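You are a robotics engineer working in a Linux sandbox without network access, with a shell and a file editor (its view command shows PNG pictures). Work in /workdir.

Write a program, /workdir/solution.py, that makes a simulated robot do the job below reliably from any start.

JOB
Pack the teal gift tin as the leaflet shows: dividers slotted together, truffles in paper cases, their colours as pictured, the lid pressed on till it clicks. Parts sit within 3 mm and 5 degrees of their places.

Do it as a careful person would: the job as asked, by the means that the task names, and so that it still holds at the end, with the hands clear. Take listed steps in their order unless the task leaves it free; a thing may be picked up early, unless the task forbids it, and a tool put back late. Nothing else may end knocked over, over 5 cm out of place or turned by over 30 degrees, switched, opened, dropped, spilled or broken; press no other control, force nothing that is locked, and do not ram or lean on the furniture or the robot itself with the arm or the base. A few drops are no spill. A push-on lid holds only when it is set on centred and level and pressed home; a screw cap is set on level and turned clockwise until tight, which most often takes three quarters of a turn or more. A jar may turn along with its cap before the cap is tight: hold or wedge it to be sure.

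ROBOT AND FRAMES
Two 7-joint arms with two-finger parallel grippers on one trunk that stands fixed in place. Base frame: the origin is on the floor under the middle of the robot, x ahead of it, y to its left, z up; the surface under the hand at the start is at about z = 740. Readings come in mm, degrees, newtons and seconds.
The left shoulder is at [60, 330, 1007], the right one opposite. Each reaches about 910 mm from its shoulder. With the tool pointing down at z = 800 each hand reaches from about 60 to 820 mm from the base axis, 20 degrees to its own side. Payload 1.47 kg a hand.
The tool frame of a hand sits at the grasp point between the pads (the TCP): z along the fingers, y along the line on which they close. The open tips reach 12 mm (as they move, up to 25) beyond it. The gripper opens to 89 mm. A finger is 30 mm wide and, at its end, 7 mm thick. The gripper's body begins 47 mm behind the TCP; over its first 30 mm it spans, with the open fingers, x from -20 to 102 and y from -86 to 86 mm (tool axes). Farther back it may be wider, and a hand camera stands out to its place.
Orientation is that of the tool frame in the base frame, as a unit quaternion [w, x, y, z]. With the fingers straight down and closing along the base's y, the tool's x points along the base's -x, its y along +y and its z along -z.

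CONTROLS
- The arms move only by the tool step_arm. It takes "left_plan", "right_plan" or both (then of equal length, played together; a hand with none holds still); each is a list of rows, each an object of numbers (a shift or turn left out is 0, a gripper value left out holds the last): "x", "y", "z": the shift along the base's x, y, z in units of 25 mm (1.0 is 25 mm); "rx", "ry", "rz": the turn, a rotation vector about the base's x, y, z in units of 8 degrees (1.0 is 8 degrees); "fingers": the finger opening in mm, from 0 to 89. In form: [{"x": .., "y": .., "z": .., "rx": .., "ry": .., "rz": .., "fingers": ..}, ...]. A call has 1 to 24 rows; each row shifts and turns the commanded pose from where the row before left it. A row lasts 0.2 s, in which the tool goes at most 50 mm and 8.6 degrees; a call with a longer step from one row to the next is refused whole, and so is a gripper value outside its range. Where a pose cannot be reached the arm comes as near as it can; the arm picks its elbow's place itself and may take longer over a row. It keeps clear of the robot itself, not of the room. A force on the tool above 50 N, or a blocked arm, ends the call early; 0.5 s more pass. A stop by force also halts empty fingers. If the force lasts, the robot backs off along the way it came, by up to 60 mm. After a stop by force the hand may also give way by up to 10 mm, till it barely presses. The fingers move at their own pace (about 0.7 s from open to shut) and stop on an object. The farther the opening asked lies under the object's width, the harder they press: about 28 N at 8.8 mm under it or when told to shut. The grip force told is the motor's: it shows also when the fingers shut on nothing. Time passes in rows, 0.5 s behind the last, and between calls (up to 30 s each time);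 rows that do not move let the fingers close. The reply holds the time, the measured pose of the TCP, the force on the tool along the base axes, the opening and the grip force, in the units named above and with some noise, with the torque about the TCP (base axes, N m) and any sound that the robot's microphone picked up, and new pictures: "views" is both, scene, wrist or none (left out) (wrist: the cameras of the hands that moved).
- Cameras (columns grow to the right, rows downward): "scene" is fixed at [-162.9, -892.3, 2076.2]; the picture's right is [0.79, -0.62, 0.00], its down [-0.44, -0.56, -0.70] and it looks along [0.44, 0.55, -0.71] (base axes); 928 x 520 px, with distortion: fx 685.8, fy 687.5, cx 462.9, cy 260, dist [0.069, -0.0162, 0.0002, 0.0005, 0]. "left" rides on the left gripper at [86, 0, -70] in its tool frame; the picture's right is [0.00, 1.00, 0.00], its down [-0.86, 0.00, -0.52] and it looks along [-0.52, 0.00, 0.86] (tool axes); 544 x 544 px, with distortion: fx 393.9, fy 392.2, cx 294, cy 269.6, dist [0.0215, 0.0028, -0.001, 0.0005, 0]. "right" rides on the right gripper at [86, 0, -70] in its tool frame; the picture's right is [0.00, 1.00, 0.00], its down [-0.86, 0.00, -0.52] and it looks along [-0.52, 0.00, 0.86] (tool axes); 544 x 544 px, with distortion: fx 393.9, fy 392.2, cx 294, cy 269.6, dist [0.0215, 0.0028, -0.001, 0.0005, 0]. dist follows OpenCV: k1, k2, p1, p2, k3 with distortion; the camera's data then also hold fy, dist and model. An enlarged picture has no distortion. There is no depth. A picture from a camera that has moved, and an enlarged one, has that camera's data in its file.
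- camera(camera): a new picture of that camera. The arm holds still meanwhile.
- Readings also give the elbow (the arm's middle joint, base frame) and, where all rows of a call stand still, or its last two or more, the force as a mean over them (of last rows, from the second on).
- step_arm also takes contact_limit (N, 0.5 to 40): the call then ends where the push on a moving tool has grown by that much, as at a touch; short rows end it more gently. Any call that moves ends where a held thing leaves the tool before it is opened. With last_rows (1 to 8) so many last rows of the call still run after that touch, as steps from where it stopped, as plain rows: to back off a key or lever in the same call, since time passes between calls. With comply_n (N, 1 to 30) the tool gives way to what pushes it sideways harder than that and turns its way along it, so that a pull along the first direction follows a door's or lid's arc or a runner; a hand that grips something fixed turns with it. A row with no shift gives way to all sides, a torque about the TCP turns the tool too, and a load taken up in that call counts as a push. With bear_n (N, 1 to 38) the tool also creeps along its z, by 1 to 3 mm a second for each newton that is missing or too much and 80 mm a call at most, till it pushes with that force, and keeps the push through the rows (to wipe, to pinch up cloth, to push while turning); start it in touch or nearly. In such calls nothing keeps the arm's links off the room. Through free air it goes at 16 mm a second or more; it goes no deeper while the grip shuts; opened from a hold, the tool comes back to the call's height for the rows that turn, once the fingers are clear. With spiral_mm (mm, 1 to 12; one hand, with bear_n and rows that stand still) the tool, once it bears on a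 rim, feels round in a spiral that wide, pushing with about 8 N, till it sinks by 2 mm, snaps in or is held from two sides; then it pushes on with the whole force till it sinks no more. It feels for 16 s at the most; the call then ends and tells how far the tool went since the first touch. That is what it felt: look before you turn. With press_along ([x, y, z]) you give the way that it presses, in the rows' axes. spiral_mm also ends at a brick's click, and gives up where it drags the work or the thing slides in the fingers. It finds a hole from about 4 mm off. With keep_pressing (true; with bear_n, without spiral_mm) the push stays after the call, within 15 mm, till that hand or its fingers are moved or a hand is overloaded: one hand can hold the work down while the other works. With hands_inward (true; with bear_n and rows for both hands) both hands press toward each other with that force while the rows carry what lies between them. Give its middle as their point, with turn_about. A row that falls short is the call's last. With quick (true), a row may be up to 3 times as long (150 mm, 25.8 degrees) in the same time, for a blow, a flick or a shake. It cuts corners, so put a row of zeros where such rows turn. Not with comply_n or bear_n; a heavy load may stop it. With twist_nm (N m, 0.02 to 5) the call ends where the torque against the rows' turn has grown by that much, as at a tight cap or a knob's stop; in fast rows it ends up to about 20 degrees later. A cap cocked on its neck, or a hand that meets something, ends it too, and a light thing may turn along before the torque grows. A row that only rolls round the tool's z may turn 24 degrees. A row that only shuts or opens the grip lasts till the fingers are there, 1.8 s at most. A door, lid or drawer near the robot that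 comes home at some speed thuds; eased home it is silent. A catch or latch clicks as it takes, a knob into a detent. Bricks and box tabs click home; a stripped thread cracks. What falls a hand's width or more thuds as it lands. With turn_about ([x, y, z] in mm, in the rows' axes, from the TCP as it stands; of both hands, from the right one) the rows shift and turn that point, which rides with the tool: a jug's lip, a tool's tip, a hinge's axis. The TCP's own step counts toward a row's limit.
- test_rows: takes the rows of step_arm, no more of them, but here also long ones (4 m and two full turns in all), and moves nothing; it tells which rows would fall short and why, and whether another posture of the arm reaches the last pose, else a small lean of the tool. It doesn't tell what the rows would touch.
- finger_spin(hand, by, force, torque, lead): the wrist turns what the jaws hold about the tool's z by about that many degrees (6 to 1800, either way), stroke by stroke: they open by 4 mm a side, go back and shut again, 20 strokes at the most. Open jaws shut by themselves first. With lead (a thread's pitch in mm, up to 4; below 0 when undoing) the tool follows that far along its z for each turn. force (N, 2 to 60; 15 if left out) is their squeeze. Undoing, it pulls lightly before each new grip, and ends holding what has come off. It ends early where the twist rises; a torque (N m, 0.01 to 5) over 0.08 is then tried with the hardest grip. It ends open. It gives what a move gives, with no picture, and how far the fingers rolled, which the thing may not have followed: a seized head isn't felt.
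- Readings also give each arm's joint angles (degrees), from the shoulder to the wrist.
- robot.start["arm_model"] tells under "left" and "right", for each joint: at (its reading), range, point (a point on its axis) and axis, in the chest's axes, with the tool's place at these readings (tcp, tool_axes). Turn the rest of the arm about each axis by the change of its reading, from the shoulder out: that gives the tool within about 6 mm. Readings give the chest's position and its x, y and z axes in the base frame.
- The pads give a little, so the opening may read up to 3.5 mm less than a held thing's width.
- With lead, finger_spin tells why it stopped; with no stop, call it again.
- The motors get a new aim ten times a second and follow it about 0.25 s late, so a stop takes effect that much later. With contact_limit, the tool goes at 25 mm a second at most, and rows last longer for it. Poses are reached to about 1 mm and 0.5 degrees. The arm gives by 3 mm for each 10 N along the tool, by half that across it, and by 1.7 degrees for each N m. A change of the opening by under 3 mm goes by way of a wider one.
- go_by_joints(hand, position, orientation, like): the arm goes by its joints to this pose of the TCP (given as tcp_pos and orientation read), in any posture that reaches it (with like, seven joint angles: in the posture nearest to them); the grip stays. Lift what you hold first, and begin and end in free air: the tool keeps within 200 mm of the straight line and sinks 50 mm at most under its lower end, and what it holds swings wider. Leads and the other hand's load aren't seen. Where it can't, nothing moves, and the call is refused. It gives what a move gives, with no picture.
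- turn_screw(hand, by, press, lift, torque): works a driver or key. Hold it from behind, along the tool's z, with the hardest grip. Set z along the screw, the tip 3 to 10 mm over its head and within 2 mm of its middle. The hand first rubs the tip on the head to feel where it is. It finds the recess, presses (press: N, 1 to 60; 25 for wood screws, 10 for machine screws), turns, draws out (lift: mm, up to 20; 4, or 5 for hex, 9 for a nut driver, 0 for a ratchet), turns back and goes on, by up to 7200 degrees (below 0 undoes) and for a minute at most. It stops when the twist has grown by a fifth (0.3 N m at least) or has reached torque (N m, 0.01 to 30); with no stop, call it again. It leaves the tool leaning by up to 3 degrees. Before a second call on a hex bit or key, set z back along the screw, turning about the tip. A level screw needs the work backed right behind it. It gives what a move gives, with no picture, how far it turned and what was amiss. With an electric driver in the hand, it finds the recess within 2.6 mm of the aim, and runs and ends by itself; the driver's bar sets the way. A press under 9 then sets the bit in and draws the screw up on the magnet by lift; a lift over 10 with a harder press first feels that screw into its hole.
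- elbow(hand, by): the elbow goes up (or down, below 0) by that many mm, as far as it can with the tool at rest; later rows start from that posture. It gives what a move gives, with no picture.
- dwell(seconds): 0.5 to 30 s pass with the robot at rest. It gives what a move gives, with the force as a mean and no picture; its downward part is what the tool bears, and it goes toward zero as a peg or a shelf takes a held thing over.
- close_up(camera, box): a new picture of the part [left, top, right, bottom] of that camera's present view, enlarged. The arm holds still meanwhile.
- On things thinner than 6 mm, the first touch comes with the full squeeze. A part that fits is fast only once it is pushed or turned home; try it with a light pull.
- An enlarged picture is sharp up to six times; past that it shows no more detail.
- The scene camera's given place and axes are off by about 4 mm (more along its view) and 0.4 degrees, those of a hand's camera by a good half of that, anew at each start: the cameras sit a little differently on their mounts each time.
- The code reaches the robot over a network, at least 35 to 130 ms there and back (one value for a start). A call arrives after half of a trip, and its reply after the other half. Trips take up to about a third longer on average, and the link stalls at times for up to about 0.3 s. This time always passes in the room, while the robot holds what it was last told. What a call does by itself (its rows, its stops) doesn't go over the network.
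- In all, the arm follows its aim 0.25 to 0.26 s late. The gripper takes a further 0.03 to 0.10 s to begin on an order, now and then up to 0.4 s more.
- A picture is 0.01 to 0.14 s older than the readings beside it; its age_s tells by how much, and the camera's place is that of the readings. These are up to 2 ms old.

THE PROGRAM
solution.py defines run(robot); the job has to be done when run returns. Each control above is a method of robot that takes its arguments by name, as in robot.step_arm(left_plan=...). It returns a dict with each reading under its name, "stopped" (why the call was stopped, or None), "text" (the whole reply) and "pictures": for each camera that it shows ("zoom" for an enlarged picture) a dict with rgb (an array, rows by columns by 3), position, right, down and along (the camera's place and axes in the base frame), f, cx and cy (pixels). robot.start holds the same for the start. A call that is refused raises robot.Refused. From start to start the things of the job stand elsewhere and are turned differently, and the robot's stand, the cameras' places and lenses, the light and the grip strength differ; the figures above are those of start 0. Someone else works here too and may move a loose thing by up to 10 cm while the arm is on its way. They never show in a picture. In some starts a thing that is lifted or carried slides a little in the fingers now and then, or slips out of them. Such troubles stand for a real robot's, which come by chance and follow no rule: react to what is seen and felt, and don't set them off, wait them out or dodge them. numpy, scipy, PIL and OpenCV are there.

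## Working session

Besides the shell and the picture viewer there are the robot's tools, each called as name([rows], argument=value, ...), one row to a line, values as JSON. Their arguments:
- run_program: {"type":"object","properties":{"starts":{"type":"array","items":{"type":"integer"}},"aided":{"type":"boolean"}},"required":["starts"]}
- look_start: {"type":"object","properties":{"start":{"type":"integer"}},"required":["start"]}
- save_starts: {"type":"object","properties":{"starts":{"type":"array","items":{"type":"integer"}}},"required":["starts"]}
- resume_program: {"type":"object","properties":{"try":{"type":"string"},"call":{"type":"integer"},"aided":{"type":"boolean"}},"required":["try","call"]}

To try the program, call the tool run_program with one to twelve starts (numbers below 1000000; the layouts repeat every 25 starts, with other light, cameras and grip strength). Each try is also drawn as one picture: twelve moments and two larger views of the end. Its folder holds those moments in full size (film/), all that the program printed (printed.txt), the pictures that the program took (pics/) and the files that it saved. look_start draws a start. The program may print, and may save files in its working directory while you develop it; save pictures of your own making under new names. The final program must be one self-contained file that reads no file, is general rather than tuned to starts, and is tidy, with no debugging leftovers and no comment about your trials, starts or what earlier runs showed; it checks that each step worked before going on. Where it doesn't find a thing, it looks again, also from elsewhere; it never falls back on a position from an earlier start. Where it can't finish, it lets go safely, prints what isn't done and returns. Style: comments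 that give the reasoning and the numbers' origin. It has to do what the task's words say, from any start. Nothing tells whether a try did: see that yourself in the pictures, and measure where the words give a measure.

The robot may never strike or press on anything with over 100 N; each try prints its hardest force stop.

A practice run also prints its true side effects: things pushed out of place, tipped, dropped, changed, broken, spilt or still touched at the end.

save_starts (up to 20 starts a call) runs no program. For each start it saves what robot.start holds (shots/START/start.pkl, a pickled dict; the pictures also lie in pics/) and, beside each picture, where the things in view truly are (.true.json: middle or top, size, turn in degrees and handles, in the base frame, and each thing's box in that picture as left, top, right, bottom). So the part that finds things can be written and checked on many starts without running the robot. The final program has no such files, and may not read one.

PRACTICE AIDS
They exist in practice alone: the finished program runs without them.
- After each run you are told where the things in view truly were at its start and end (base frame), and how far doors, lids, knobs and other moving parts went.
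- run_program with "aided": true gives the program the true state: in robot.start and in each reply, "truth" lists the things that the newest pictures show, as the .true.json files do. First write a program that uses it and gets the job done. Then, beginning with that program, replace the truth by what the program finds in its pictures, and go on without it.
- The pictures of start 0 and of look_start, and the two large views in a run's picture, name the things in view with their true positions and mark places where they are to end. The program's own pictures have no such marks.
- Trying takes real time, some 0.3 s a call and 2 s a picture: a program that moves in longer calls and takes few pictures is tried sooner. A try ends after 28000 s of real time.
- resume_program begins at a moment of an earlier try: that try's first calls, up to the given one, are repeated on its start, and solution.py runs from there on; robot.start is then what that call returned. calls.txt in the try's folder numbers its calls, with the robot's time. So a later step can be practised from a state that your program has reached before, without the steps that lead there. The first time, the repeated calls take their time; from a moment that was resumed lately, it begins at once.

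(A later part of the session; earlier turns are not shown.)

```bash
cd /workdir && cat src/c_view.py src/d_things.py
```

```text
def camera_pose(picture):
    axes = np.array([picture['right'], picture['down'], picture['along']], float).T
    return Pose(picture['position'], Rot.from_matrix(axes).as_matrix())


class View:
    """A distortion-free picture, its camera's pose and the hand that took it."""

    def __init__(self, picture, mount, hand, opening, balance):
        self.rgb = picture['rgb'].astype(np.float32) * balance + 2
        self.f, self.centre = picture['f'], np.array([picture['cx'], picture['cy']])
        self.told = camera_pose(picture)
        self.camera = self.told @ mount
        self.hand, self.opening = hand, opening
        self.made = {}

    def signal(self, kind):
        if kind not in self.made:
            self.made[kind] = kind(*np.moveaxis(cv2.GaussianBlur(self.rgb, (0, 0), 0.7), -1, 0)).astype(np.float32)
        return self.made[kind]

    def project(self, points):
        X = self.camera.into(points)
        return self.centre + self.f * X[..., :2] / np.maximum(X[..., 2:], 1)

    def sees(self, points, margin=0.):
        """Which points lie in the picture and are not behind the hand's own fingers."""
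        uv = self.project(points)
        seen = np.all((uv > margin) & (uv < np.array(self.rgb.shape[1::-1]) - 1 - margin), axis=-1)
        eye, X = self.hand.into(self.camera.p), self.hand.into(points)
        tip = tip_length(self.opening)
        for x in (17, 6, -6, -17):                  # slices through the fingers' width
            share = (eye[0] - x) / np.maximum(eye[0] - X[..., 0], 1e-6)
            y, z = np.abs(eye[1] + share * (X[..., 1] - eye[1])), eye[2] + share * (X[..., 2] - eye[2])
            outer = self.opening / 2 + np.where(z > tip - 7, 8, np.where(z > tip - 36, 15, 45))
            seen &= ~((share < 1) & (z < tip + 2) & (y > self.opening / 2 - 2) & (y < outer))
        return seen

    def sample(self, image, uv):
        uv = np.asarray(uv, np.float32)
        grid = uv if uv.ndim == 3 else uv.reshape(1, -1, 2)
        got = cv2.remap(image, grid, None, cv2.INTER_LINEAR, borderMode=cv2.BORDER_REPLICATE)
        return got if uv.ndim == 3 else got[0]

    def at(self, kind, points):
        return self.sample(self.signal(kind), self.project(points))

    def on_level(self, uv, z):
        rays = np.c_[(np.atleast_2d(uv) - self.centre) / self.f, np.ones(len(np.atleast_2d(uv)))] @ self.camera.R.T
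        return self.camera.p + rays * ((z - self.camera.p[2]) / rays[:, 2:])


def grid(centre, half, step):
    """Points of a level square; rows run along y, columns along x."""
    ticks = np.arange(-half, half + step / 2, step)
    x, y = np.meshgrid(centre[0] + ticks, centre[1] + ticks)
    return np.stack([x, y, np.full_like(x, centre[2])], -1)


def match(image, step, marks, yaw=0.):
    """How well a template, a list of (points, weight), fits at each place of an image with `step` mm pixels."""
    half = int(max(np.linalg.norm(m[:, :2], axis=1).max() for m, _ in marks) / step) + 2
    kernel = np.zeros((2 * half + 1,) * 2, np.float32)
    for m, weight in marks:
        col, row = np.rint(m[:, :2] @ yawed(yaw)[:2, :2].T / step + half).astype(int).T
        np.add.at(kernel, (row, col), weight / len(m))
    return cv2.filter2D(image.astype(np.float32), -1, kernel, borderType=cv2.BORDER_CONSTANT)


def search(image, points, marks, yaws, half):
    """Score and pose of a template's best level placing on a grid's image, within `half` mm of its middle."""
    best, allowed = (-np.inf, None), np.abs(points - points.mean((0, 1))).max(-1) <= half
    for yaw in yaws:
        score = np.where(allowed, match(image, points[0, 1, 0] - points[0, 0, 0], marks, yaw), -9)
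        at = np.unravel_index(score.argmax(), score.shape)
        if score[at] > best[0]:
            best = (score[at], Pose(points[at], yawed(yaw)))
    return best


def peaks(score, points, least, apart):
    """The grid's points where the score tops `least` and all within `apart` mm, best first."""
    tops = (score > least) & (score == ndimage.maximum_filter(score, 5))
    return distinct(list(zip(score[tops], points[tops])), apart)


def distinct(finds, apart):
    """Of finds (score, place, ...) that lie within `apart` mm of each other keep the best; best first."""
    kept = []
    for find in sorted(finds, key=lambda find: -find[0]):
        if all(np.linalg.norm((find[1] - other[1])[:2]) > apart for other in kept):
            kept.append(find)
    return kept


def segment(a, b, outward, spacing=2.):
    """Edge samples from a to b, as rows of point, tangent and the direction that leads off the body."""
    a, b = np.array(a, float), np.array(b, float)
    n = max(1, int(np.linalg.norm(b - a) / spacing))
    points = a + (np.arange(n)[:, None] + 0.5) / n * (b - a)
    return np.c_[points, np.tile(np.r_[unit(b - a), outward], (n, 1))]


def rectangle(half_x, half_y, z, corner=0., spacing=2.):
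    """Edge samples of a level rectangle's four sides, stopping `corner` short of its corners."""
    sides = []
    for s in (1, -1):
        sides.append(segment([corner - half_x, s * half_y, z], [half_x - corner, s * half_y, z], [0, s, 0], spacing))
        sides.append(segment([s * half_x, corner - half_y, z], [s * half_x, half_y - corner, z], [s, 0, 0], spacing))
    return np.vstack(sides)


def circle(radius, z=0., n=48):
    """Edge samples of a level circle."""
    angle = np.arange(n) * 2 * np.pi / n
    out = np.c_[np.cos(angle), np.sin(angle), np.zeros(n)]
    return np.c_[radius * out + z * UP, np.cross(UP, out), out]


def inward(samples):
    return samples * np.repeat([1, 1, -1], 3)


def find_edges(view, pose, samples, kind, contrast, reach):
    """Seek each sample's edge within `reach` mm: the place where the signal drops most on the way off the body."""
    P = pose.out(samples[:, :3])
    uv = view.project(P)
    along = unit(view.project(P + 0.1 * samples[:, 3:6] @ pose.R.T) - uv + 1e-9)
    normal = along[:, ::-1] * [1, -1]
    normal *= np.sign(np.sum(normal * (view.project(P + 0.1 * samples[:, 6:9] @ pose.R.T) - uv), 1))[:, None]
    scale = view.f / np.linalg.norm(pose.p - view.camera.p)
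    step = max(0.5, 0.1 * scale)
    ticks = np.arange(-np.ceil(reach * scale / step) - 8, np.ceil(reach * scale / step) + 9) * step
    lines = uv[:, None] + ticks[None, :, None] * normal[:, None]
    profile = sum(view.sample(view.signal(kind), lines + 0.3 * scale * k * along[:, None]) for k in (-1, 0, 1)) / 3
    size = (lambda change: change) if profile.ndim == 2 else (lambda change: np.linalg.norm(change, axis=-1))
    drop = size(-ndimage.gaussian_filter1d(profile, 1.6, axis=1, order=1))
    i = 8 + drop[:, 8:-8].argmax(1)
    n = np.arange(len(i))
    before, peak, after = drop[n, i - 1], drop[n, i], drop[n, i + 1]
    offset = ticks[i] + step * np.clip((after - before) / np.maximum(2 * (2 * peak - before - after), 1e-9), -1, 1)
    seen = view.sees(P, 3)
    good = seen & (size(profile[n, i - 6] - profile[n, i + 6]) > contrast) & (peak >= before) & (peak >= after)
    return P, normal, offset, seen, good


def fit(views, outline, pose, slack, reaches, mount_slack=None):
    """Move a body till its outline lies on the pictures' edges.

    outline(eye) gives a list of (samples, signal, least contrast) for an eye in the body's frame; `slack` is
    how far the body may be off along and about its axes. With `mount_slack` the camera's place on the hand is
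    fitted too. Returns the pose and the share of the visible outline that lies on an edge.
    """
    slack = np.r_[slack, np.zeros(6) if mount_slack is None else mount_slack] + 1e-4
    total, share = np.zeros(12), 0.
    for reach in reaches:
        rows, misses, count = [], [], 0
        for view in views:
            for samples, kind, contrast in outline(pose.into(view.camera.p)):
                P, normal, offset, seen, good = find_edges(view, pose, samples, kind, contrast, reach)
                count += seen.sum()
                P, normal, offset = P[good], normal[good], offset[good]
                X = view.camera.into(P)
                push = np.c_[normal, -np.sum(normal * X[:, :2], 1) / X[:, 2]]      # mm of edge shift per mm
                body = push @ view.camera.R.T @ pose.R
                rows.append(np.c_[body, np.radians(np.cross(pose.into(P), body)), -push, -np.radians(np.cross(X, push))])
                misses.append(offset * X[:, 2] / view.f)
        J, miss = np.vstack(rows), np.concatenate(misses)
        if len(miss) < 8:
            return pose, 0.
        d = np.zeros(12)
        for width in np.geomspace(reach, max(reach / 6, 0.2), 6):
            weight = 1 / (1 + ((miss - J @ d) / width) ** 2) ** 2 / max(0.4, reach / 3) ** 2
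            d = np.linalg.solve((J.T * weight) @ J + np.diag(slack ** -2), (J.T * weight) @ miss - total / slack ** 2)
        total += d
        pose = pose.nudged(d[:6])
        if mount_slack is not None:
            for view in views:
                view.camera = view.camera.nudged(d[6:])
        share = np.sum(np.abs(miss - J @ d) < 0.45 * max(1, reach / 1.5)) / max(count, 1)
    return pose, share
# Heights in the base frame and the parts' sizes (mm), measured with the hand cameras and by touch.
COUNTER, BOARD, DISH = 739.5, 753.5, 759.
TIN_FLOOR, TIN_RIM = 6., 45.                # over the tin's foot
CARD_HEIGHT, CARD_THICK = 26., 1.8
LONG, SHORT = 155., 103.
CASE_FOOT, CASE_RIM, CASE_HEIGHT = 13.5, 20.7, 19.
TRUFFLE = 16.2                              # radius
LID_TOP, KNOB_TOP = 12.5, 34.               # over the edge of the lid's skirt
LID_SEAT = 33.5                             # that edge over the tin's foot, when the lid is home

# Fingertips travel at this height: a part hangs up to 24 mm under them, and the tin is the tallest thing.
CLEAR = BOARD + TIN_RIM + 36
CAMERA_SLANT = 31.2                         # degrees between a hand camera's view and the fingers

# Each camera is balanced so that the board has this colour; the dish and the counter are then grey.
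WOOD = np.array([179., 147., 105.])


def ramp(value, zero, one):
    return np.clip((value - zero) / (one - zero), 0, 1)


def plum(r, g, b):
    """Free of light and shade: cases 0.15, grey 0, wood -0.14, card and gold -0.21 or less, pistachio -0.7."""
    return np.log(r * b / g ** 2)


def green_lead(r, g, b):
    return g - r


def cocoa(r, g, b):
    return plum(r + 12, g + 12, b + 12) + 0.25 * np.log((r + 12) / (g + 12)) - 0.06 * np.log(g + 25)


def gilt(r, g, b):
    return np.log(g) - 2 * plum(r + 15, g + 15, b + 15)


def colour(r, g, b):
    return np.dstack([np.log(g + 25), 2.5 * np.log((r + 25) / (g + 25)), 2.5 * np.log((b + 25) / (g + 25))])


def teal(r, g, b):
    return ramp(np.log(g / r), 0.16, 0.32) * (b > 0.65 * g)


def brown(r, g, b):
    """Cases, dark truffles and the holder, also where they mirror a lamp."""
    reddish = np.maximum(ramp(np.log(r / g), 0.05, 0.12), ramp(plum(r, g, b), 0.03, 0.08))
    return ramp(plum(r, g, b), -0.08, -0.02) * reddish * ramp(g, 135, 105)


def wood(r, g, b):
    return ramp(np.log(r / g), 0.05, 0.09) * ramp(np.log(r / b), 0.12, 0.2) * ramp(g, 60, 80) * (1 - brown(r, g, b))


def ground(r, g, b):
    """The board or the grey counter; the dish and the leaflet's paper are brighter."""
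    return np.maximum(wood(r, g, b), ramp(np.abs(np.log(r / b)) + np.abs(np.log(r / g)), 0.25, 0.15) * ramp(g, 175, 150))


def card(r, g, b):
    return ramp(np.log(r / g), 0.16, 0.12) * ramp(np.log(r / g), -0.05, -0.01) * ramp(np.log(g / b), 0.1, 0.18)


def white_balance(picture):
    pixels = picture['rgb'][::4, ::4].reshape(-1, 3) + 1.
    r, g, b = pixels.T
    wooden = (r > 1.1 * g) & (g > 1.25 * b) & (g > np.median(g))
    if wooden.mean() < 0.02:
        raise Trouble('the board is not in view')
    return WOOD / np.median(pixels[wooden], 0)


def level(view, kind, near, z, half, step, unseen=0.):
    """A signal as it would lie on a level square at height z, and that square's points."""
    points = grid([near[0], near[1], z], half, step)
    return np.where(view.sees(points), view.at(kind, points), unseen), points


def ridges(view, near, z, half, step):
    """Thin bright yellowish lines: the cards' top edges and the lid's gold frame."""
    points = grid([near[0], near[1], z], half, step)
    size = 2 * int(3.5 / step) + 1
    image = cv2.morphologyEx(view.at(gilt, points), cv2.MORPH_TOPHAT, np.ones((size, size), np.uint8))
    return np.where(view.sees(points), ramp(image, 0.04, 0.2), 0.3), points


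# The tin. Its frame lies under the middle of its foot, with x along its length.

def tin_outline(eye, empty=False):
    """The rim is a 3 mm bead. Its outer side shows, but where the teal wall lies behind that, its inner side."""
    rim = rectangle(79.5, 53.5, TIN_RIM - 1.5, corner=8)
    beyond = np.sum((eye - rim[:, :3]) * rim[:, 6:9], 1)
    rim = np.vstack([rim[beyond < 0], inward(rim[beyond > 30])])
    side = unit(np.cross(rim[:, 3:6], rim[:, :3] - eye))
    rim[:, :3] += 1.5 * side * np.sign(np.sum(side * rim[:, 6:9], 1))[:, None]
    if empty:
        floor = rectangle(75.5, 49.5, TIN_FLOOR, corner=8)
        rim = np.vstack([rim, inward(floor[np.sum((eye - floor[:, :3]) * floor[:, 6:9], 1) < -25])])
    return [(rim, green_lead, 12)]


def spot_tin(view, near, half):
    image, points = level(view, teal, near, BOARD + TIN_RIM, half + 90, 2., unseen=0.3)
    marks = [(rectangle(79, 53, 0), 1), (rectangle(86, 60, 0), -0.5), (rectangle(97, 71, 0), -0.25),
             (rectangle(40, 14, 0), -0.25)]
    _, pose = search(image - 0.3, points, marks, range(-90, 90, 3), half)
    # Till it is calibrated a camera may be 7 mm off along its view, so the height is left free in the fit.
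    pose, share = fit([view], tin_outline, Pose(pose.p - TIN_RIM * UP, pose.R), [9, 9, 7, 0, 0, 5], [6, 3, 1.5])
    return pose.shifted((BOARD - pose.p[2]) * UP), share


# The dividers. A card's frame lies in its middle, with x along its length and z toward its top edge.

def top_edge(length):
    strip = rectangle(length / 2 - 2, CARD_THICK / 2 + 0.25, CARD_HEIGHT / 2, spacing=1.)     # blur widens it
    return lambda eye: [(strip, gilt, 0.05)]


def spot_holder(view, near, half):
    """The dividers' holder is a dark block of 68 by 96 by 12 mm; the cards run along its x."""
    image, points = level(view, brown, near, BOARD + 12, half + 60, 2., unseen=0.3)
    marks = [(rectangle(30, 44, 0), 0.5), (rectangle(20, 22, 0), 0.5), (rectangle(42, 56, 0), -1)]
    return search(image - 0.3, points, marks, range(-90, 90, 3), half)


def spot_standing(view, near, length, half, yaws):
    """A card that stands with its middle about `near`."""
    image, points = ridges(view, near, near[2] + CARD_HEIGHT / 2, half + length / 2 + 12, 0.8)
    line = segment([-length / 2, 0, 0], [length / 2, 0, 0], UP, 0.8)
    past = np.vstack([segment([s * (length / 2 + 1), 0, 0], [s * (length / 2 + 10), 0, 0], UP, 0.8) for s in (1, -1)])
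    score, pose = search(image, points, [(line, 1), (past, -0.3)], yaws, half)
    pose, share = fit([view], top_edge(length), Pose(pose.p - CARD_HEIGHT / 2 * UP, pose.R), [0.5, 2, 0, 0, 0, 2], [1.5, 2])
    return pose, min(share, score)


def card_face(length, face):
    """Edge samples round one face (+1 or -1) of a card; the long card's slots open upward, the short card's down."""
    x, y, z = length / 2, face * CARD_THICK / 2, CARD_HEIGHT / 2
    parts = [segment([3 - x, y, s * z], [x - 3, y, s * z], s * UP) for s in (1, -1)]
    for s in (1, -1):
        parts.append(segment([s * x, y, 3 - z], [s * x, y, z - 3], [s, 0, 0], 1.))
    return np.vstack(parts)


def spot_held(view, expected, length, holder):
    """A card that another hand pinches. It can only have slid and turned in the plane between the pads."""
    face = np.sign(expected.into(view.camera.p)[1])
    samples = card_face(length, face)
    in_hand = holder.into(expected.out(samples[:, :3]))
    samples = samples[(np.abs(in_hand[:, 0]) > 22) | (in_hand[:, 2] > tip_length(0) + 4)]
    plane = expected @ Pose([0, face * CARD_THICK / 2, 0], turn([90, 0, 0]))
    points = grid([0, 0, 0], length / 2 + 25, 0.8)
    image = view.at(card, plane.out(points)) - 0.5
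    x, y = length / 2, CARD_HEIGHT / 2
    _, found = search(image, points, [(rectangle(x - 2, y - 2, 0), 1), (rectangle(x + 2, y + 2, 0), -1)], range(-30, 31), 20)
    return fit([view], lambda eye: [(samples, colour, 0.1)], expected.nudged([found.p[0], 0, found.p[1], 0, -found.yaw, 0]),
               [2, 0, 2, 0, 2, 0], [1.5, 1.2])


# The paper cases. A case's frame lies under the middle of its foot, with z toward its mouth.

def case_outline(eye):
    foot, rim = circle(CASE_FOOT), circle(CASE_RIM, CASE_HEIGHT)
    wall = unit(rim[:, :3] - foot[:, :3])
    normal = np.cross(foot[:, 3:6], wall)
    facing = np.sum(normal * (eye - foot[:, :3]), 1)
    parts = [rim[(facing > 0) != (eye[2] > CASE_HEIGHT)], foot[(facing > 0) != (eye[2] < 0)]]
    for i in np.flatnonzero(facing * np.roll(facing, 1) < 0):
        i -= abs(facing[i - 1]) < abs(facing[i])
        parts.append(segment(foot[i, :3], rim[i, :3], normal[i]))
    samples = np.vstack(parts)
    samples[:, 6:9] = samples[:, :3] - CASE_HEIGHT / 2 * UP
    # Through the mouth the floor shows as a pale disc. Its edge is crisp, whereas the pleated rim is a zigzag.
    disc = circle(14.2, 1.)
    at_mouth = disc[:, :3] + (eye - disc[:, :3]) * CASE_HEIGHT / max(eye[2], 1e-3)
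    disc = disc[np.linalg.norm(at_mouth[:, :2], axis=1) < CASE_RIM - 2.5]
    return [(samples, cocoa, 0.03)] + [(disc, colour, 0.08)] * (len(disc) > 0)


def spot_cases(view, near, half):
    image, points = level(view, brown, near, BOARD + 10, half + 30, 2.)
    score = match(image, 2., [(circle(5), 0.3), (circle(11), 0.4), (circle(15), 0.3), (circle(28), -1)])
    clear = match(level(view, ground, near, BOARD, half + 30, 2., unseen=1.)[0], 2., [(circle(28), 1)])
    return peaks(cv2.GaussianBlur(score * ramp(clear, 0.15, 0.6), (0, 0), 1), points, 0.4, 16)


def fit_case(views, middle, grounds=(BOARD, COUNTER)):
    """Try the case upright, then mouth down and lying every way round; a lying case's middle is 16 mm up."""
    standing = [(tilt, 0, ground + CASE_HEIGHT / 2) for tilt in (0, 180) for ground in grounds]
    lying = [(tilt, yaw, np.mean(grounds) + 16) for tilt in (40, 72) for yaw in range(0, 360, 45)]
    best = (LEVEL, 0.)
    for ways, loose in ((standing, 0), (lying, 1)):
        for tilt, yaw, z in ways:
            R = yawed(yaw) @ turn([0, tilt, 0])
            p = views[0].on_level(views[0].project(middle), z)[0] - R[:, 2] * CASE_HEIGHT / 2
            slack = [5, 5, 5 * loose, 20 * loose, 20 * loose, 0]
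            pose, share = fit(views, case_outline, Pose(p, R), slack, [7, 4, 3])
            if share > best[1] + 0.05 * (tilt > 0) and (pose.tilt > 25 or not loose):
                best = (pose, share)
        if best[1] > 0.8 and best[0].tilt < 1:
            break
    return best


# The truffles are balls with a flat foot; a truffle's frame lies in its middle.

def truffle_outline(eye):
    ring, R = circle(TRUFFLE, TRUFFLE ** 2 / np.linalg.norm(eye)), swing_between(UP, unit(eye))
    return [((ring.reshape(-1, 3) @ R.T).reshape(-1, 9), colour, 0.05)]


def flavour(view, p):
    """What the ball at p is, from its colour."""
    r, g, b = np.median(view.sample(view.rgb, view.project(p + np.vstack([circle(4), circle(9)])[:, :3])), 0)
    if plum(r, g, b) < -0.42 and g > 0.98 * r:
        return 'pistachio'
    if g < 100 and plum(r, g, b) > -0.03 and r > 1.05 * g:
        return 'dark'
    return 'coconut' if g > 90 and b > 0.78 * r else None


def spot_truffles(view, near, z, half):
    """A coconut truffle hardly differs from the dish in colour, so all are sought by their round edges."""
    points = grid([near[0], near[1], z], half + 20, 1.5)
    image = view.at(colour, points)
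    dy, dx = (ndimage.gaussian_filter(image, (0.8, 0.8, 0), order=order) for order in ((1, 0, 0), (0, 1, 0)))
    seen, score = view.sees(points), 0
    for sample in circle(TRUFFLE, n=24):
        c, s = sample[6:8]
        across, along = np.linalg.norm(c * dx + s * dy, axis=-1), np.linalg.norm(c * dy - s * dx, axis=-1)
        score += match(np.tanh((across - along) / 0.025) * seen, 1.5, [(sample[None], 1 / 24)])
    return [(mark, p, flavour(view, p)) for mark, p in peaks(score, points, 0.5, 18)]


# The lid is clear, and shows by the gold frame on its top. Its frame lies under the middle of its skirt.

FRAME = [73.8, 47.8, 1.6]


def lid_outline(eye):
    x, y, half_width = FRAME
    return [(np.vstack([rectangle(x + half_width, y + half_width, LID_TOP, corner=6),
                        inward(rectangle(x - half_width, y - half_width, LID_TOP, corner=3))]), gilt, 0.05)]


def spot_lid(view, near, z, half):
    image, points = ridges(view, near, z + LID_TOP, half + 90, 1.5)
    marks = [(rectangle(*FRAME[:2], 0), 1), (rectangle(FRAME[0] + 6, FRAME[1] + 6, 0), -0.5)]
    _, pose = search(image, points, marks, range(-90, 90, 2), half)
    return fit([view], lid_outline, Pose(pose.p - LID_TOP * UP, pose.R), [4, 4, 0, 0, 0, 3], [3, 1.5])
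```

```bash
cd /workdir && cat dev/x_tr.py dev/t_x.py dev/show.py dev/t_ov.py; grep -n "inspect" runs/018_start9/log.txt | cut -c1-60 | tail -22
```

```text
def _run(robot):
    table=Table(robot); h=table.right; rng=np.random.default_rng(int(h.pose.p[0]*1000)%977)
    h.travel(h.vantage(np.array([600,-30,BOARD]),480,0)); v=h.look()
    c=min([np.array(t['centre']) for t in _S['truth'] if 'case' in t['name'] and t['tilt']<5 and t['centre'][1]>120],key=h.distance)
    h.travel(h.vantage(np.array([600,-200,BOARD]),430,0)); v=h.look()
    trs=[np.array(t['centre']) for t in _S['truth'] if 'truffle' in t['name']]; trs=[trs[i] for i in (0,1,2)]
    def truth(p,name):
        t=min([t for t in _S['truth'] if name in t['name']],key=lambda t:np.linalg.norm(t['centre']-p)); return np.array(t['centre']),t['tilt'],t['name'][:3]
    for p0 in trs:
      p=p0
      for name,up,drop,extra in [('A',4,14,3.5),('B',4,14,7),('C',4,4,3.5),('D',8,1,3.5),('E',6,9,7)]*2+[('back',4,1,7)]:
        R=tool(h.chain.azimuth(p)+rng.uniform(-30,30)); g=at_tips(p+up*UP,R,31)
        h.travel(raised(g),fingers=42); h.approach(g,10,touch=2); e=h.pose.p-g.p
        w=h.grip(2*np.sqrt(15.5**2-up**2)-2.5); f=h.squeeze; held=h.pose.into(p)*[1,0,1]
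        h.shift(10*UP,step=5); h.rise()
        R=tool(h.chain.azimuth(c)+rng.uniform(-30,30)); aim=np.r_[c[:2],BOARD+17+drop] if name!='back' else p0+drop*UP
        g=Pose(aim-R@held,R); h.travel(raised(g)); h.look(h.tips,60); a,ta,nm=truth(h.tips,'truffle'); a=h.pose.into(a)-held
        h.approach(g,2,touch=2); at=h.pose.out(held); w2=h.width
        h.grip(w+extra); h.shift(20*UP,step=10); h.rise(); v=h.look(aim,60); p,tb,_=truth(aim,'truffle')
        if name!='back':
            c,tc,_=truth(c,'case')
            log('RES',name,nm,'w %.1f %.1f %.0fN'%(w,w2,f),'held',a.round(0).astype(int),ta,'truffle',((p-at)@R)[:2].round(0).astype(int),tb,'case',((c-at)@R)[:2].round(0).astype(int),tc,v.n)
            if tc>5: return
exec(open('/workdir/dev/t_ov.py').read().split("if __name__")[0])
import re
for run in ('018_start9','018_start13','018_start4'):
    n=int(re.findall(r'done truffle 6 \S+ v(\d+) -> True',open('runs/'+run+'/log.txt').read())[0]); v=V(run,n)
    for cell,kind in CELLS:
        seat=v.tin.out(cell); t=min([t for t in v.truth if 'truffle' in t['name']],key=lambda t:np.linalg.norm(t['centre']-seat)); c=min([t for t in v.truth if 'case' in t['name']],key=lambda t:np.linalg.norm(t['centre']-seat))
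        s=spot_truffles(v,seat,seat[2]+16.5,8); s=[x for x in s if np.linalg.norm((x[1]-seat)[:2])<9]
        p,sh=fit([v],truffle_outline,Pose(s[0][1] if s else seat+16.5*UP,np.eye(3)),[3,3,0,0,0,0],[4,3])
        rim=lambda eye:[(circle(CASE_RIM,CASE_HEIGHT),cocoa,0.03)]
        q,sq=fit([v],rim,Pose(seat,np.eye(3)),[5,5,0,0,0,0],[6,4,3])
        print(run,kind[:4],'true',(t['centre']-seat)[:2].round(1),'spot',s and ('%.2f'%s[0][0],s[0][2]),'err',(p.p-t['centre'])[:2].round(1),'%.2f'%sh,'| case',(c['centre']-seat)[:2].round(1),'err',(q.p-c['centre'])[:2].round(1),'%.2f'%sq)
        ims.append(big(v,p,truffle_outline,32))
sheet(ims,6,'a')
exec(open('/workdir/dev/lib.py').read())
# show.py ncols size run:n,n,n ...
ims=[]
for a in sys.argv[3:]:
    run,ns=a.split(':')
    for n in ns.split(','):
        im=cv2.resize(np.clip(255*(V(run,int(n)).rgb/255)**.8,0,255).astype(np.uint8),(int(sys.argv[2]),)*2,interpolation=cv2.INTER_AREA); cv2.putText(im,run+':'+n,(4,14),0,.45,(255,255,0),1); ims.append(im)
sheet(ims,int(sys.argv[1]),'a')
exec(open('/workdir/dev/lib.py').read())
ims=[]
def crop(v,im,p,mm):
    u=v.project(p); r=int(mm*v.f/np.linalg.norm(p-v.camera.p)); return cv2.resize(cv2.getRectSubPix(im,(2*r,2*r),tuple(map(float,u))),(300,300),interpolation=cv2.INTER_CUBIC)
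def big(v,pose,outline,mm,c=None):
    c=pose.p if c is None else c
    im=crop(v,np.clip(255*(v.rgb/255)**.7,0,255).astype(np.uint8),c,mm); u0=v.project(c); r=int(mm*v.f/np.linalg.norm(c-v.camera.p))
    for s,k,cn in outline(pose.into(v.camera.p)):
        P,n,o,seen,good=find_edges(v,pose,s,k,cn,2)
        for u,w,g in zip(v.project(P),v.project(P)+n*o[:,None],good):
            cv2.circle(im,tuple(int(x) for x in (u-u0)*150/r+150),1,(0,255,255),-1)
            if g: cv2.circle(im,tuple(int(x) for x in (w-u0)*150/r+150),1,(255,0,0),-1)
    return im
if __name__=='__main__':
  for run in ('runs/010_start1','runs/010_start8'):
    C=dataset(run); v=load(run+'/tray',*C['right'])
    for t in true(run,'truffle')[1:]:
        ims.append(big(v,Pose(t['centre'],np.eye(3)),truffle_outline,22))
  for run,n in (('7','case0b'),('7','case1a'),('8','case0a'),('5','case0a'),('5','case1a')):
    run='runs/010_start'+run; C=dataset(run); v=load(run+'/'+n,*C['left']); c=v.on_level(v.centre,763)[0]; s,m=spot_cases(v,c,10)[0]; t=near_true(run,'case',m)
    p,sh=fit_case([v],m,BOARD if t['centre'][2]>762 else COUNTER); ims.append(big(v,p,case_outline,28,p.out([0,0,9.5])))
  sheet(ims,5,'a')
  for run in sorted(glob.glob('runs/010_*')):
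    C=dataset(run); v=load(run+'/lid',*C['right']); p,s=spot_lid(v,v.camera.p,BOARD,60)
    (S,k,c),=lid_outline(0); P,n,o,seen,good=find_edges(v,p,S,k,c,2); o=o*v.camera.into(P)[:,2]/v.f
    out=np.sum(S[:,:3]*S[:,6:9],1)>0; end=abs(S[:,6])>.5
    print(run,[round(float(np.median(o[good&(out==a)&(end==b)])),2) for a in (1,0) for b in (1,0)])
174: 513.7 c365  = inspect  -> v069 TRUE tin [540.0, 10.0, 7
177: 514.7 c367  = inspect  -> v070 TRUE tin [540.0, 10.0, 7
188: 555.9 c398  = inspect  -> v073 TRUE tin [540.0, 12.0, 7
190: 557.6 c400  = inspect  -> v074 TRUE tin [540.0, 12.0, 7
201: 603.1 c440  = inspect  -> v077 TRUE tin [540.0, 12.0, 7
203: 604.1 c442  = inspect  -> v078 TRUE tin [540.0, 12.0, 7
214: 639.4 c470  = inspect  -> v081 TRUE tin [540.0, 12.0, 7
216: 640.4 c472  = inspect  -> v082 TRUE tin [540.0, 12.0, 7
227: 664.0 c491  = inspect  -> v085 TRUE tin [540.0, 12.0, 7
229: 665.0 c493  = inspect  -> v086 TRUE tin [540.0, 12.0, 7
240: 697.9 c523  = inspect  -> v089 TRUE tin [540.0, 12.0, 7
242: 699.0 c525  = inspect  -> v090 TRUE tin [540.0, 12.0, 7
253: 730.4 c553  = inspect  -> v093 TRUE tin [540.0, 12.0, 7
255: 731.5 c555  = inspect  -> v094 TRUE tin [540.0, 12.0, 7
266: 777.4 c586  = inspect  -> v097 TRUE tin [540.0, 11.0, 7
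277: 832.8 c613  = inspect  -> v108 TRUE tin [540.0, 11.0, 7
288: 912.6 c652  = inspect  -> v123 TRUE tin [540.0, 11.0, 7
295: 949.9 c669  = inspect  -> v130 TRUE tin [540.0, 11.0, 7
306:1028.5 c708  = inspect  -> v145 TRUE tin [540.0, 11.0, 7
313:1065.7 c725  = inspect  -> v152 TRUE tin [540.0, 11.0, 7
324:1144.5 c763  = inspect  -> v167 TRUE tin [540.0, 11.0, 7
331:1180.9 c780  = inspect  -> v174 TRUE tin [540.0, 11.0, 7
```

```bash
cd /workdir && grep -n -i -B14 -A6 "will not go in" runs/018_start4/log.txt | cut -c1-230 | head -70; nproc; free -g
```

```text
64- 278.1 c177   = approach left <490.3,-24.3,841.8 y25.2 t0.2> 0.00 -> 0.07 err [ 0.3 -0.3]
65- 279.2 c178   = approach left <490.3,-24.3,800.8 y25.2 t0.2> 27.00 -> 39.37 err [ 0.5 -0.4]
66- 281.3 c181   = follow_tin  left -> (True v038) <501.1,9.6,753.5 y-64.8 t0.2> TRUE short divider [511.0, -17.0, 841.0] y25.0 t0
67- 281.3 c181   > watch the first short divider left <24.0,0.0,28.3 y0.0 t0.0>
68- 285.6 c184    = spot_held v039 (<510.8,-16.9,839.6 y25.1 t2.3> 0.42) TRUE short divider [511.0, -16.0, 841.0] y25.0 t0
69- 289.2 c185   = watch -> <24.0,0.0,28.3 y0.0 t0.0> 
70- 297.2 c194   = approach left <490.4,-24.0,841.8 y25.2 t0.2> 0.00 -> 0.57 err [-0.6 -0.1]
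71- 298.3 c195   = approach left <490.4,-24.0,800.8 y25.2 t0.2> 27.00 -> 39.27 err [-0.7 -1.1]
72- 300.4 c198   = follow_tin  left -> (True v040) <501.2,9.9,753.5 y-64.8 t0.2> TRUE short divider [510.0, -16.0, 839.0] y25.0 t0
73- 300.4 c198   > watch the first short divider left <24.0,0.0,28.3 y0.0 t0.0>
74- 303.7 c200    = spot_held v041 (<505.3,-18.2,824.6 y25.0 t20.7> 0.14) TRUE short divider [510.0, -16.0, 839.0] y25.0 t0
75- 308.4 c202   = watch -> <24.0,0.0,28.3 y0.0 t0.0> 
76- 316.2 c211   = approach left <490.5,-23.7,841.8 y25.2 t0.2> 0.00 -> -0.23 err [-0.2 -0.5]
77- 317.4 c212   = approach left <490.5,-23.7,800.8 y25.2 t0.2> 27.00 -> 39.17 err [ 0.1 -1. ]
78: 318.6 c213  ! insert Trouble('the card will not go in')
79- 326.1 c216  = approach left <710.1,247.3,799.8 y-90.7 t0.0> -> 7.81 err [1.8 1.8]
80- 327.4 c217  = grip left 10 -> 10.00 0.1N
81- 334.6 c222  = inspect  -> v042 TRUE tin [501.0, 10.0, 776.0] y-65.0 (est-true [ 0.3 -0.3]); l[ 0  0 19] y0 t0
82- 334.6 c222  = spot_standing v042 (<509.2,-18.0,772.6 y24.0 t0.0> 0.01) TRUE long divider [501.0, 10.0, 773.0] y-65.0 t0
83- 334.6 c222  = done the first short divider v042 -> False None
84- 334.6 c222  > take the first short divider
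2
               total        used        free      shared  buff/cache   available
Mem:               3           0           3           0           0           3
Swap:              0           0           0
```

```bash
cd /workdir && sed -n 36,63p runs/018_start4/log.txt | cut -c1-200; sed -n 84,125p runs/018_start4/log.txt | cut -c1-200; rm -f v/a.png; python3 dev/show.py 3 480 018_start4:33,37,38 018_start9:70,82,97
```

```text
 203.9 c120  = inspect  -> v029 TRUE tin [501.0, 10.0, 776.0] y-65.0 (est-true [ 0.2 -0.4]); l[ 0  0 19] y0 t0
 203.9 c120  = spot_standing v029 (<499.2,13.1,772.5 y-64.7 t0.0> 0.85) TRUE long divider [501.0, 10.0, 773.0] y-65.0 t0
 203.9 c120  = done the long divider v029 -> True skew 0.0 flush True
 205.6 c122  = inspect  -> v030 TRUE tin [501.0, 10.0, 776.0] y-65.0 (est-true [ 0.4 -0.3]); l[ 0  0 19] y0 t0
 205.6 c122  = spot_standing v030 (<516.7,-11.0,772.6 y25.0 t0.0> 0.04) TRUE long divider [501.0, 10.0, 773.0] y-65.0 t0
 205.6 c122  = done the first short divider v030 -> False None
 205.6 c122  > take the first short divider
 208.5 c124   = spot_standing v031 (<709.3,223.8,771.0 y-90.7 t0.0> 0.99) TRUE short divider [709.0, 225.0, 771.0] y-91.0 t0
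 217.6 c128   = approach left <709.6,247.8,799.3 y-90.7 t0.0> 13.00 -> 0.14 err [ 1.2 -0.2]
 218.6 c129   = grip left 0 -> 1.70 24.0N
 220.8 c131  = take -> left 
 220.8 c131  > insert the first short divider left
 224.5 c133   = follow_tin  left -> (True v032) <501.0,9.5,753.5 y-64.8 t0.2> TRUE short divider [511.0, -15.0, 839.0] y25.0 t0
 224.5 c133   > watch the first short divider left <24.0,0.0,28.3 y0.0 t0.0>
 228.6 c136    = spot_held v033 (<506.4,-17.1,824.7 y25.1 t19.6> 0.13) TRUE short divider [511.0, -15.0, 839.0] y25.0 t0
 233.1 c138   = watch -> <24.0,0.0,28.3 y0.0 t0.0> 
 241.9 c147   = approach left <490.3,-24.1,841.8 y25.2 t0.2> 0.00 -> 0.57 err [-0.1  0.4]
 243.0 c148   = approach left <490.3,-24.1,800.8 y25.2 t0.2> 27.00 -> 39.57 err [-0.1 -0.1]
 245.0 c151   = follow_tin  left -> (True v034) <501.2,9.6,753.5 y-64.7 t0.2> TRUE short divider [510.0, -15.0, 839.0] y25.0 t0
 245.0 c151   > watch the first short divider left <24.0,0.0,28.3 y0.0 t0.0>
 249.2 c154    = spot_held v035 (<510.1,-15.5,845.6 y25.1 t0.3> 0.38) TRUE short divider [510.0, -15.0, 839.0] y25.0 t0
 255.3 c156   = watch -> <24.0,0.0,28.3 y0.0 t0.0> 
 263.4 c165   = approach left <490.6,-24.0,841.8 y25.3 t0.2> 0.00 -> 0.47 err [-0.9  0. ]
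 264.5 c166   = approach left <490.6,-24.0,800.8 y25.3 t0.2> 27.00 -> 39.47 err [-1.4 -0.2]
 266.5 c169   = follow_tin  left -> (True v036) <501.0,9.4,753.5 y-64.8 t0.2> TRUE short divider [511.0, -14.0, 839.0] y25.0 t0
 266.5 c169   > watch the first short divider left <24.0,0.0,28.3 y0.0 t0.0>
 270.6 c172    = spot_held v037 (<509.8,-14.8,840.7 y25.1 t0.3> 0.29) TRUE short divider [511.0, -15.0, 839.0] y25.0 t0
 274.3 c173   = watch -> <24.0,0.0,28.3 y0.0 t0.0> 
 334.6 c222  > take the first short divider
 338.1 c225   = spot_standing v043 (<711.2,226.7,771.0 y-90.8 t0.0> 0.98) TRUE short divider [711.0, 227.0, 779.0] y-91.0 t0
 351.5 c234   = approach left <711.6,250.7,799.3 y-90.8 t0.0> 13.00 -> -1.96 err [-0.4  0.2]
 353.2 c235   = grip left 0 -> 1.50 24.0N
 355.6 c237  = take -> left 
 355.6 c237  > insert the first short divider left
 360.1 c240   = follow_tin  left -> (True v044) <501.3,9.7,753.5 y-64.7 t0.2> TRUE short divider [512.0, -13.0, 850.0] y25.0 t0
 360.1 c240   > watch the first short divider left <24.0,0.0,28.3 y0.0 t0.0>
 363.4 c242    = spot_held v045 (<512.1,-13.6,848.9 y25.4 t0.7> 0.79) TRUE short divider [512.0, -13.0, 850.0] y25.0 t0
 367.1 c243   = watch -> <22.9,-0.0,20.2 y0.0 t0.9> 
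 371.0 c247   = approach left <491.4,-23.6,833.3 y25.3 t1.0> 0.00 -> -0.24 err [-0.4 -0.6]
 375.3 c249   = approach left <491.4,-23.6,792.3 y25.3 t1.0> 27.00 -> 10.56 err [ 0.8 -0.5]
 376.6 c250   = grip left 10 -> 9.80 0.1N
 381.6 c254  = inspect  -> v046 TRUE tin [502.0, 10.0, 776.0] y-65.0 (est-true [-0.4 -0.4]); l[ 0  0 19] y0 t0 s[26  0 19] y0 t1
 381.6 c254  = spot_standing v046 (<516.6,-12.2,772.6 y25.8 t0.0> 0.86) TRUE short divider [513.0, -13.0, 773.0] y26.0 t1
 381.6 c254  = done the first short divider v046 -> False skew 0.5 flush False
 381.6 c254  > press the first short divider left
 384.4 c256   = follow_tin  left -> (True v047) <501.5,9.9,753.5 y-64.8 t0.2> TRUE short divider [513.0, -13.0, 773.0] y26.0 t1
 397.3 c265  = inspect  -> v048 TRUE tin [502.0, 10.0, 776.0] y-65.0 (est-true [-0.5 -0.2]); l[ 0  0 19] y0 t0 s[26  0 19] y0 t1
 397.3 c265  = spot_standing v048 (<508.9,-15.9,772.6 y26.5 t0.0> 0.85) TRUE short divider [513.0, -13.0, 773.0] y26.0 t1
 397.3 c265  = done the first short divider v048 -> True skew 1.1 flush True
 398.7 c267  = inspect  -> v049 TRUE tin [502.0, 10.0, 776.0] y-65.0 (est-true [-0.5 -0.1]); l[ 0  0 19] y0 t0 s[26  0 19] y0 t1
 398.7 c267  = spot_standing v049 (<493.6,37.9,772.4 y30.9 t0.0> 0.04) TRUE long divider [502.0, 10.0, 773.0] y-65.0 t0
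 398.7 c267  = done the second short divider v049 -> False None
 398.7 c267  > take the second short divider
 402.3 c269   = spot_standing v050 (<673.4,225.2,771.0 y-90.4 t0.0> 0.98) TRUE short divider [673.0, 226.0, 771.0] y-90.0 t0
 410.7 c272   = approach left <673.5,249.2,799.3 y-90.4 t0.0> 13.00 -> -0.46 err [-0.   0.4]
 411.7 c273   = grip left 0 -> 1.70 24.5N
 414.7 c275  = take -> left 
 414.7 c275  > insert the second short divider left
 418.2 c277   = follow_tin  left -> (True v051) <501.0,9.7,753.5 y-64.7 t0.2> TRUE short divider [492.0, 34.0, 841.0] y25.0 t0
 418.2 c277   > watch the second short divider left <24.0,0.0,28.3 y0.0 t0.0>
 421.4 c279    = spot_held v052 (<491.7,33.6,841.1 y25.5 t1.0> 0.71) TRUE short divider [492.0, 34.0, 841.0] y25.0 t0
 425.1 c280   = watch -> <23.7,-0.0,27.9 y0.0 t0.9> 
 433.0 c289   = approach left <468.7,23.3,841.6 y25.3 t0.9> 0.00 -> -1.14 err [1.  0.6]
 437.9 c292   = approach left <468.7,23.3,800.6 y25.3 t0.9> 27.00 -> 1.36 err [ 0.2 -0.3]
 439.2 c293   = grip left 10 -> 10.10 0.1N
 444.2 c297  = inspect  -> v053 TRUE tin [501.0, 10.0, 776.0] y-64.0 (est-true [-0.1 -0.6]); l[ 1  0 19] y0 t0 s[-25   0  20] y0 t0 s[26 -1 19] y1 t1
 444.2 c297  = spot_standing v053 (<493.4,33.9,772.4 y25.2 t0.0> 0.85) TRUE short divider [490.0, 33.0, 773.0] y25.0 t0
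 444.2 c297  = done the second short divider v053 -> False skew -0.6 flush False
 444.2 c297  > press the second short divider left
 447.0 c299   = follow_tin  left -> (True v054) <500.5,9.9,753.5 y-64.1 t0.2> TRUE short divider [490.0, 33.0, 773.0] y25.0 t0
```

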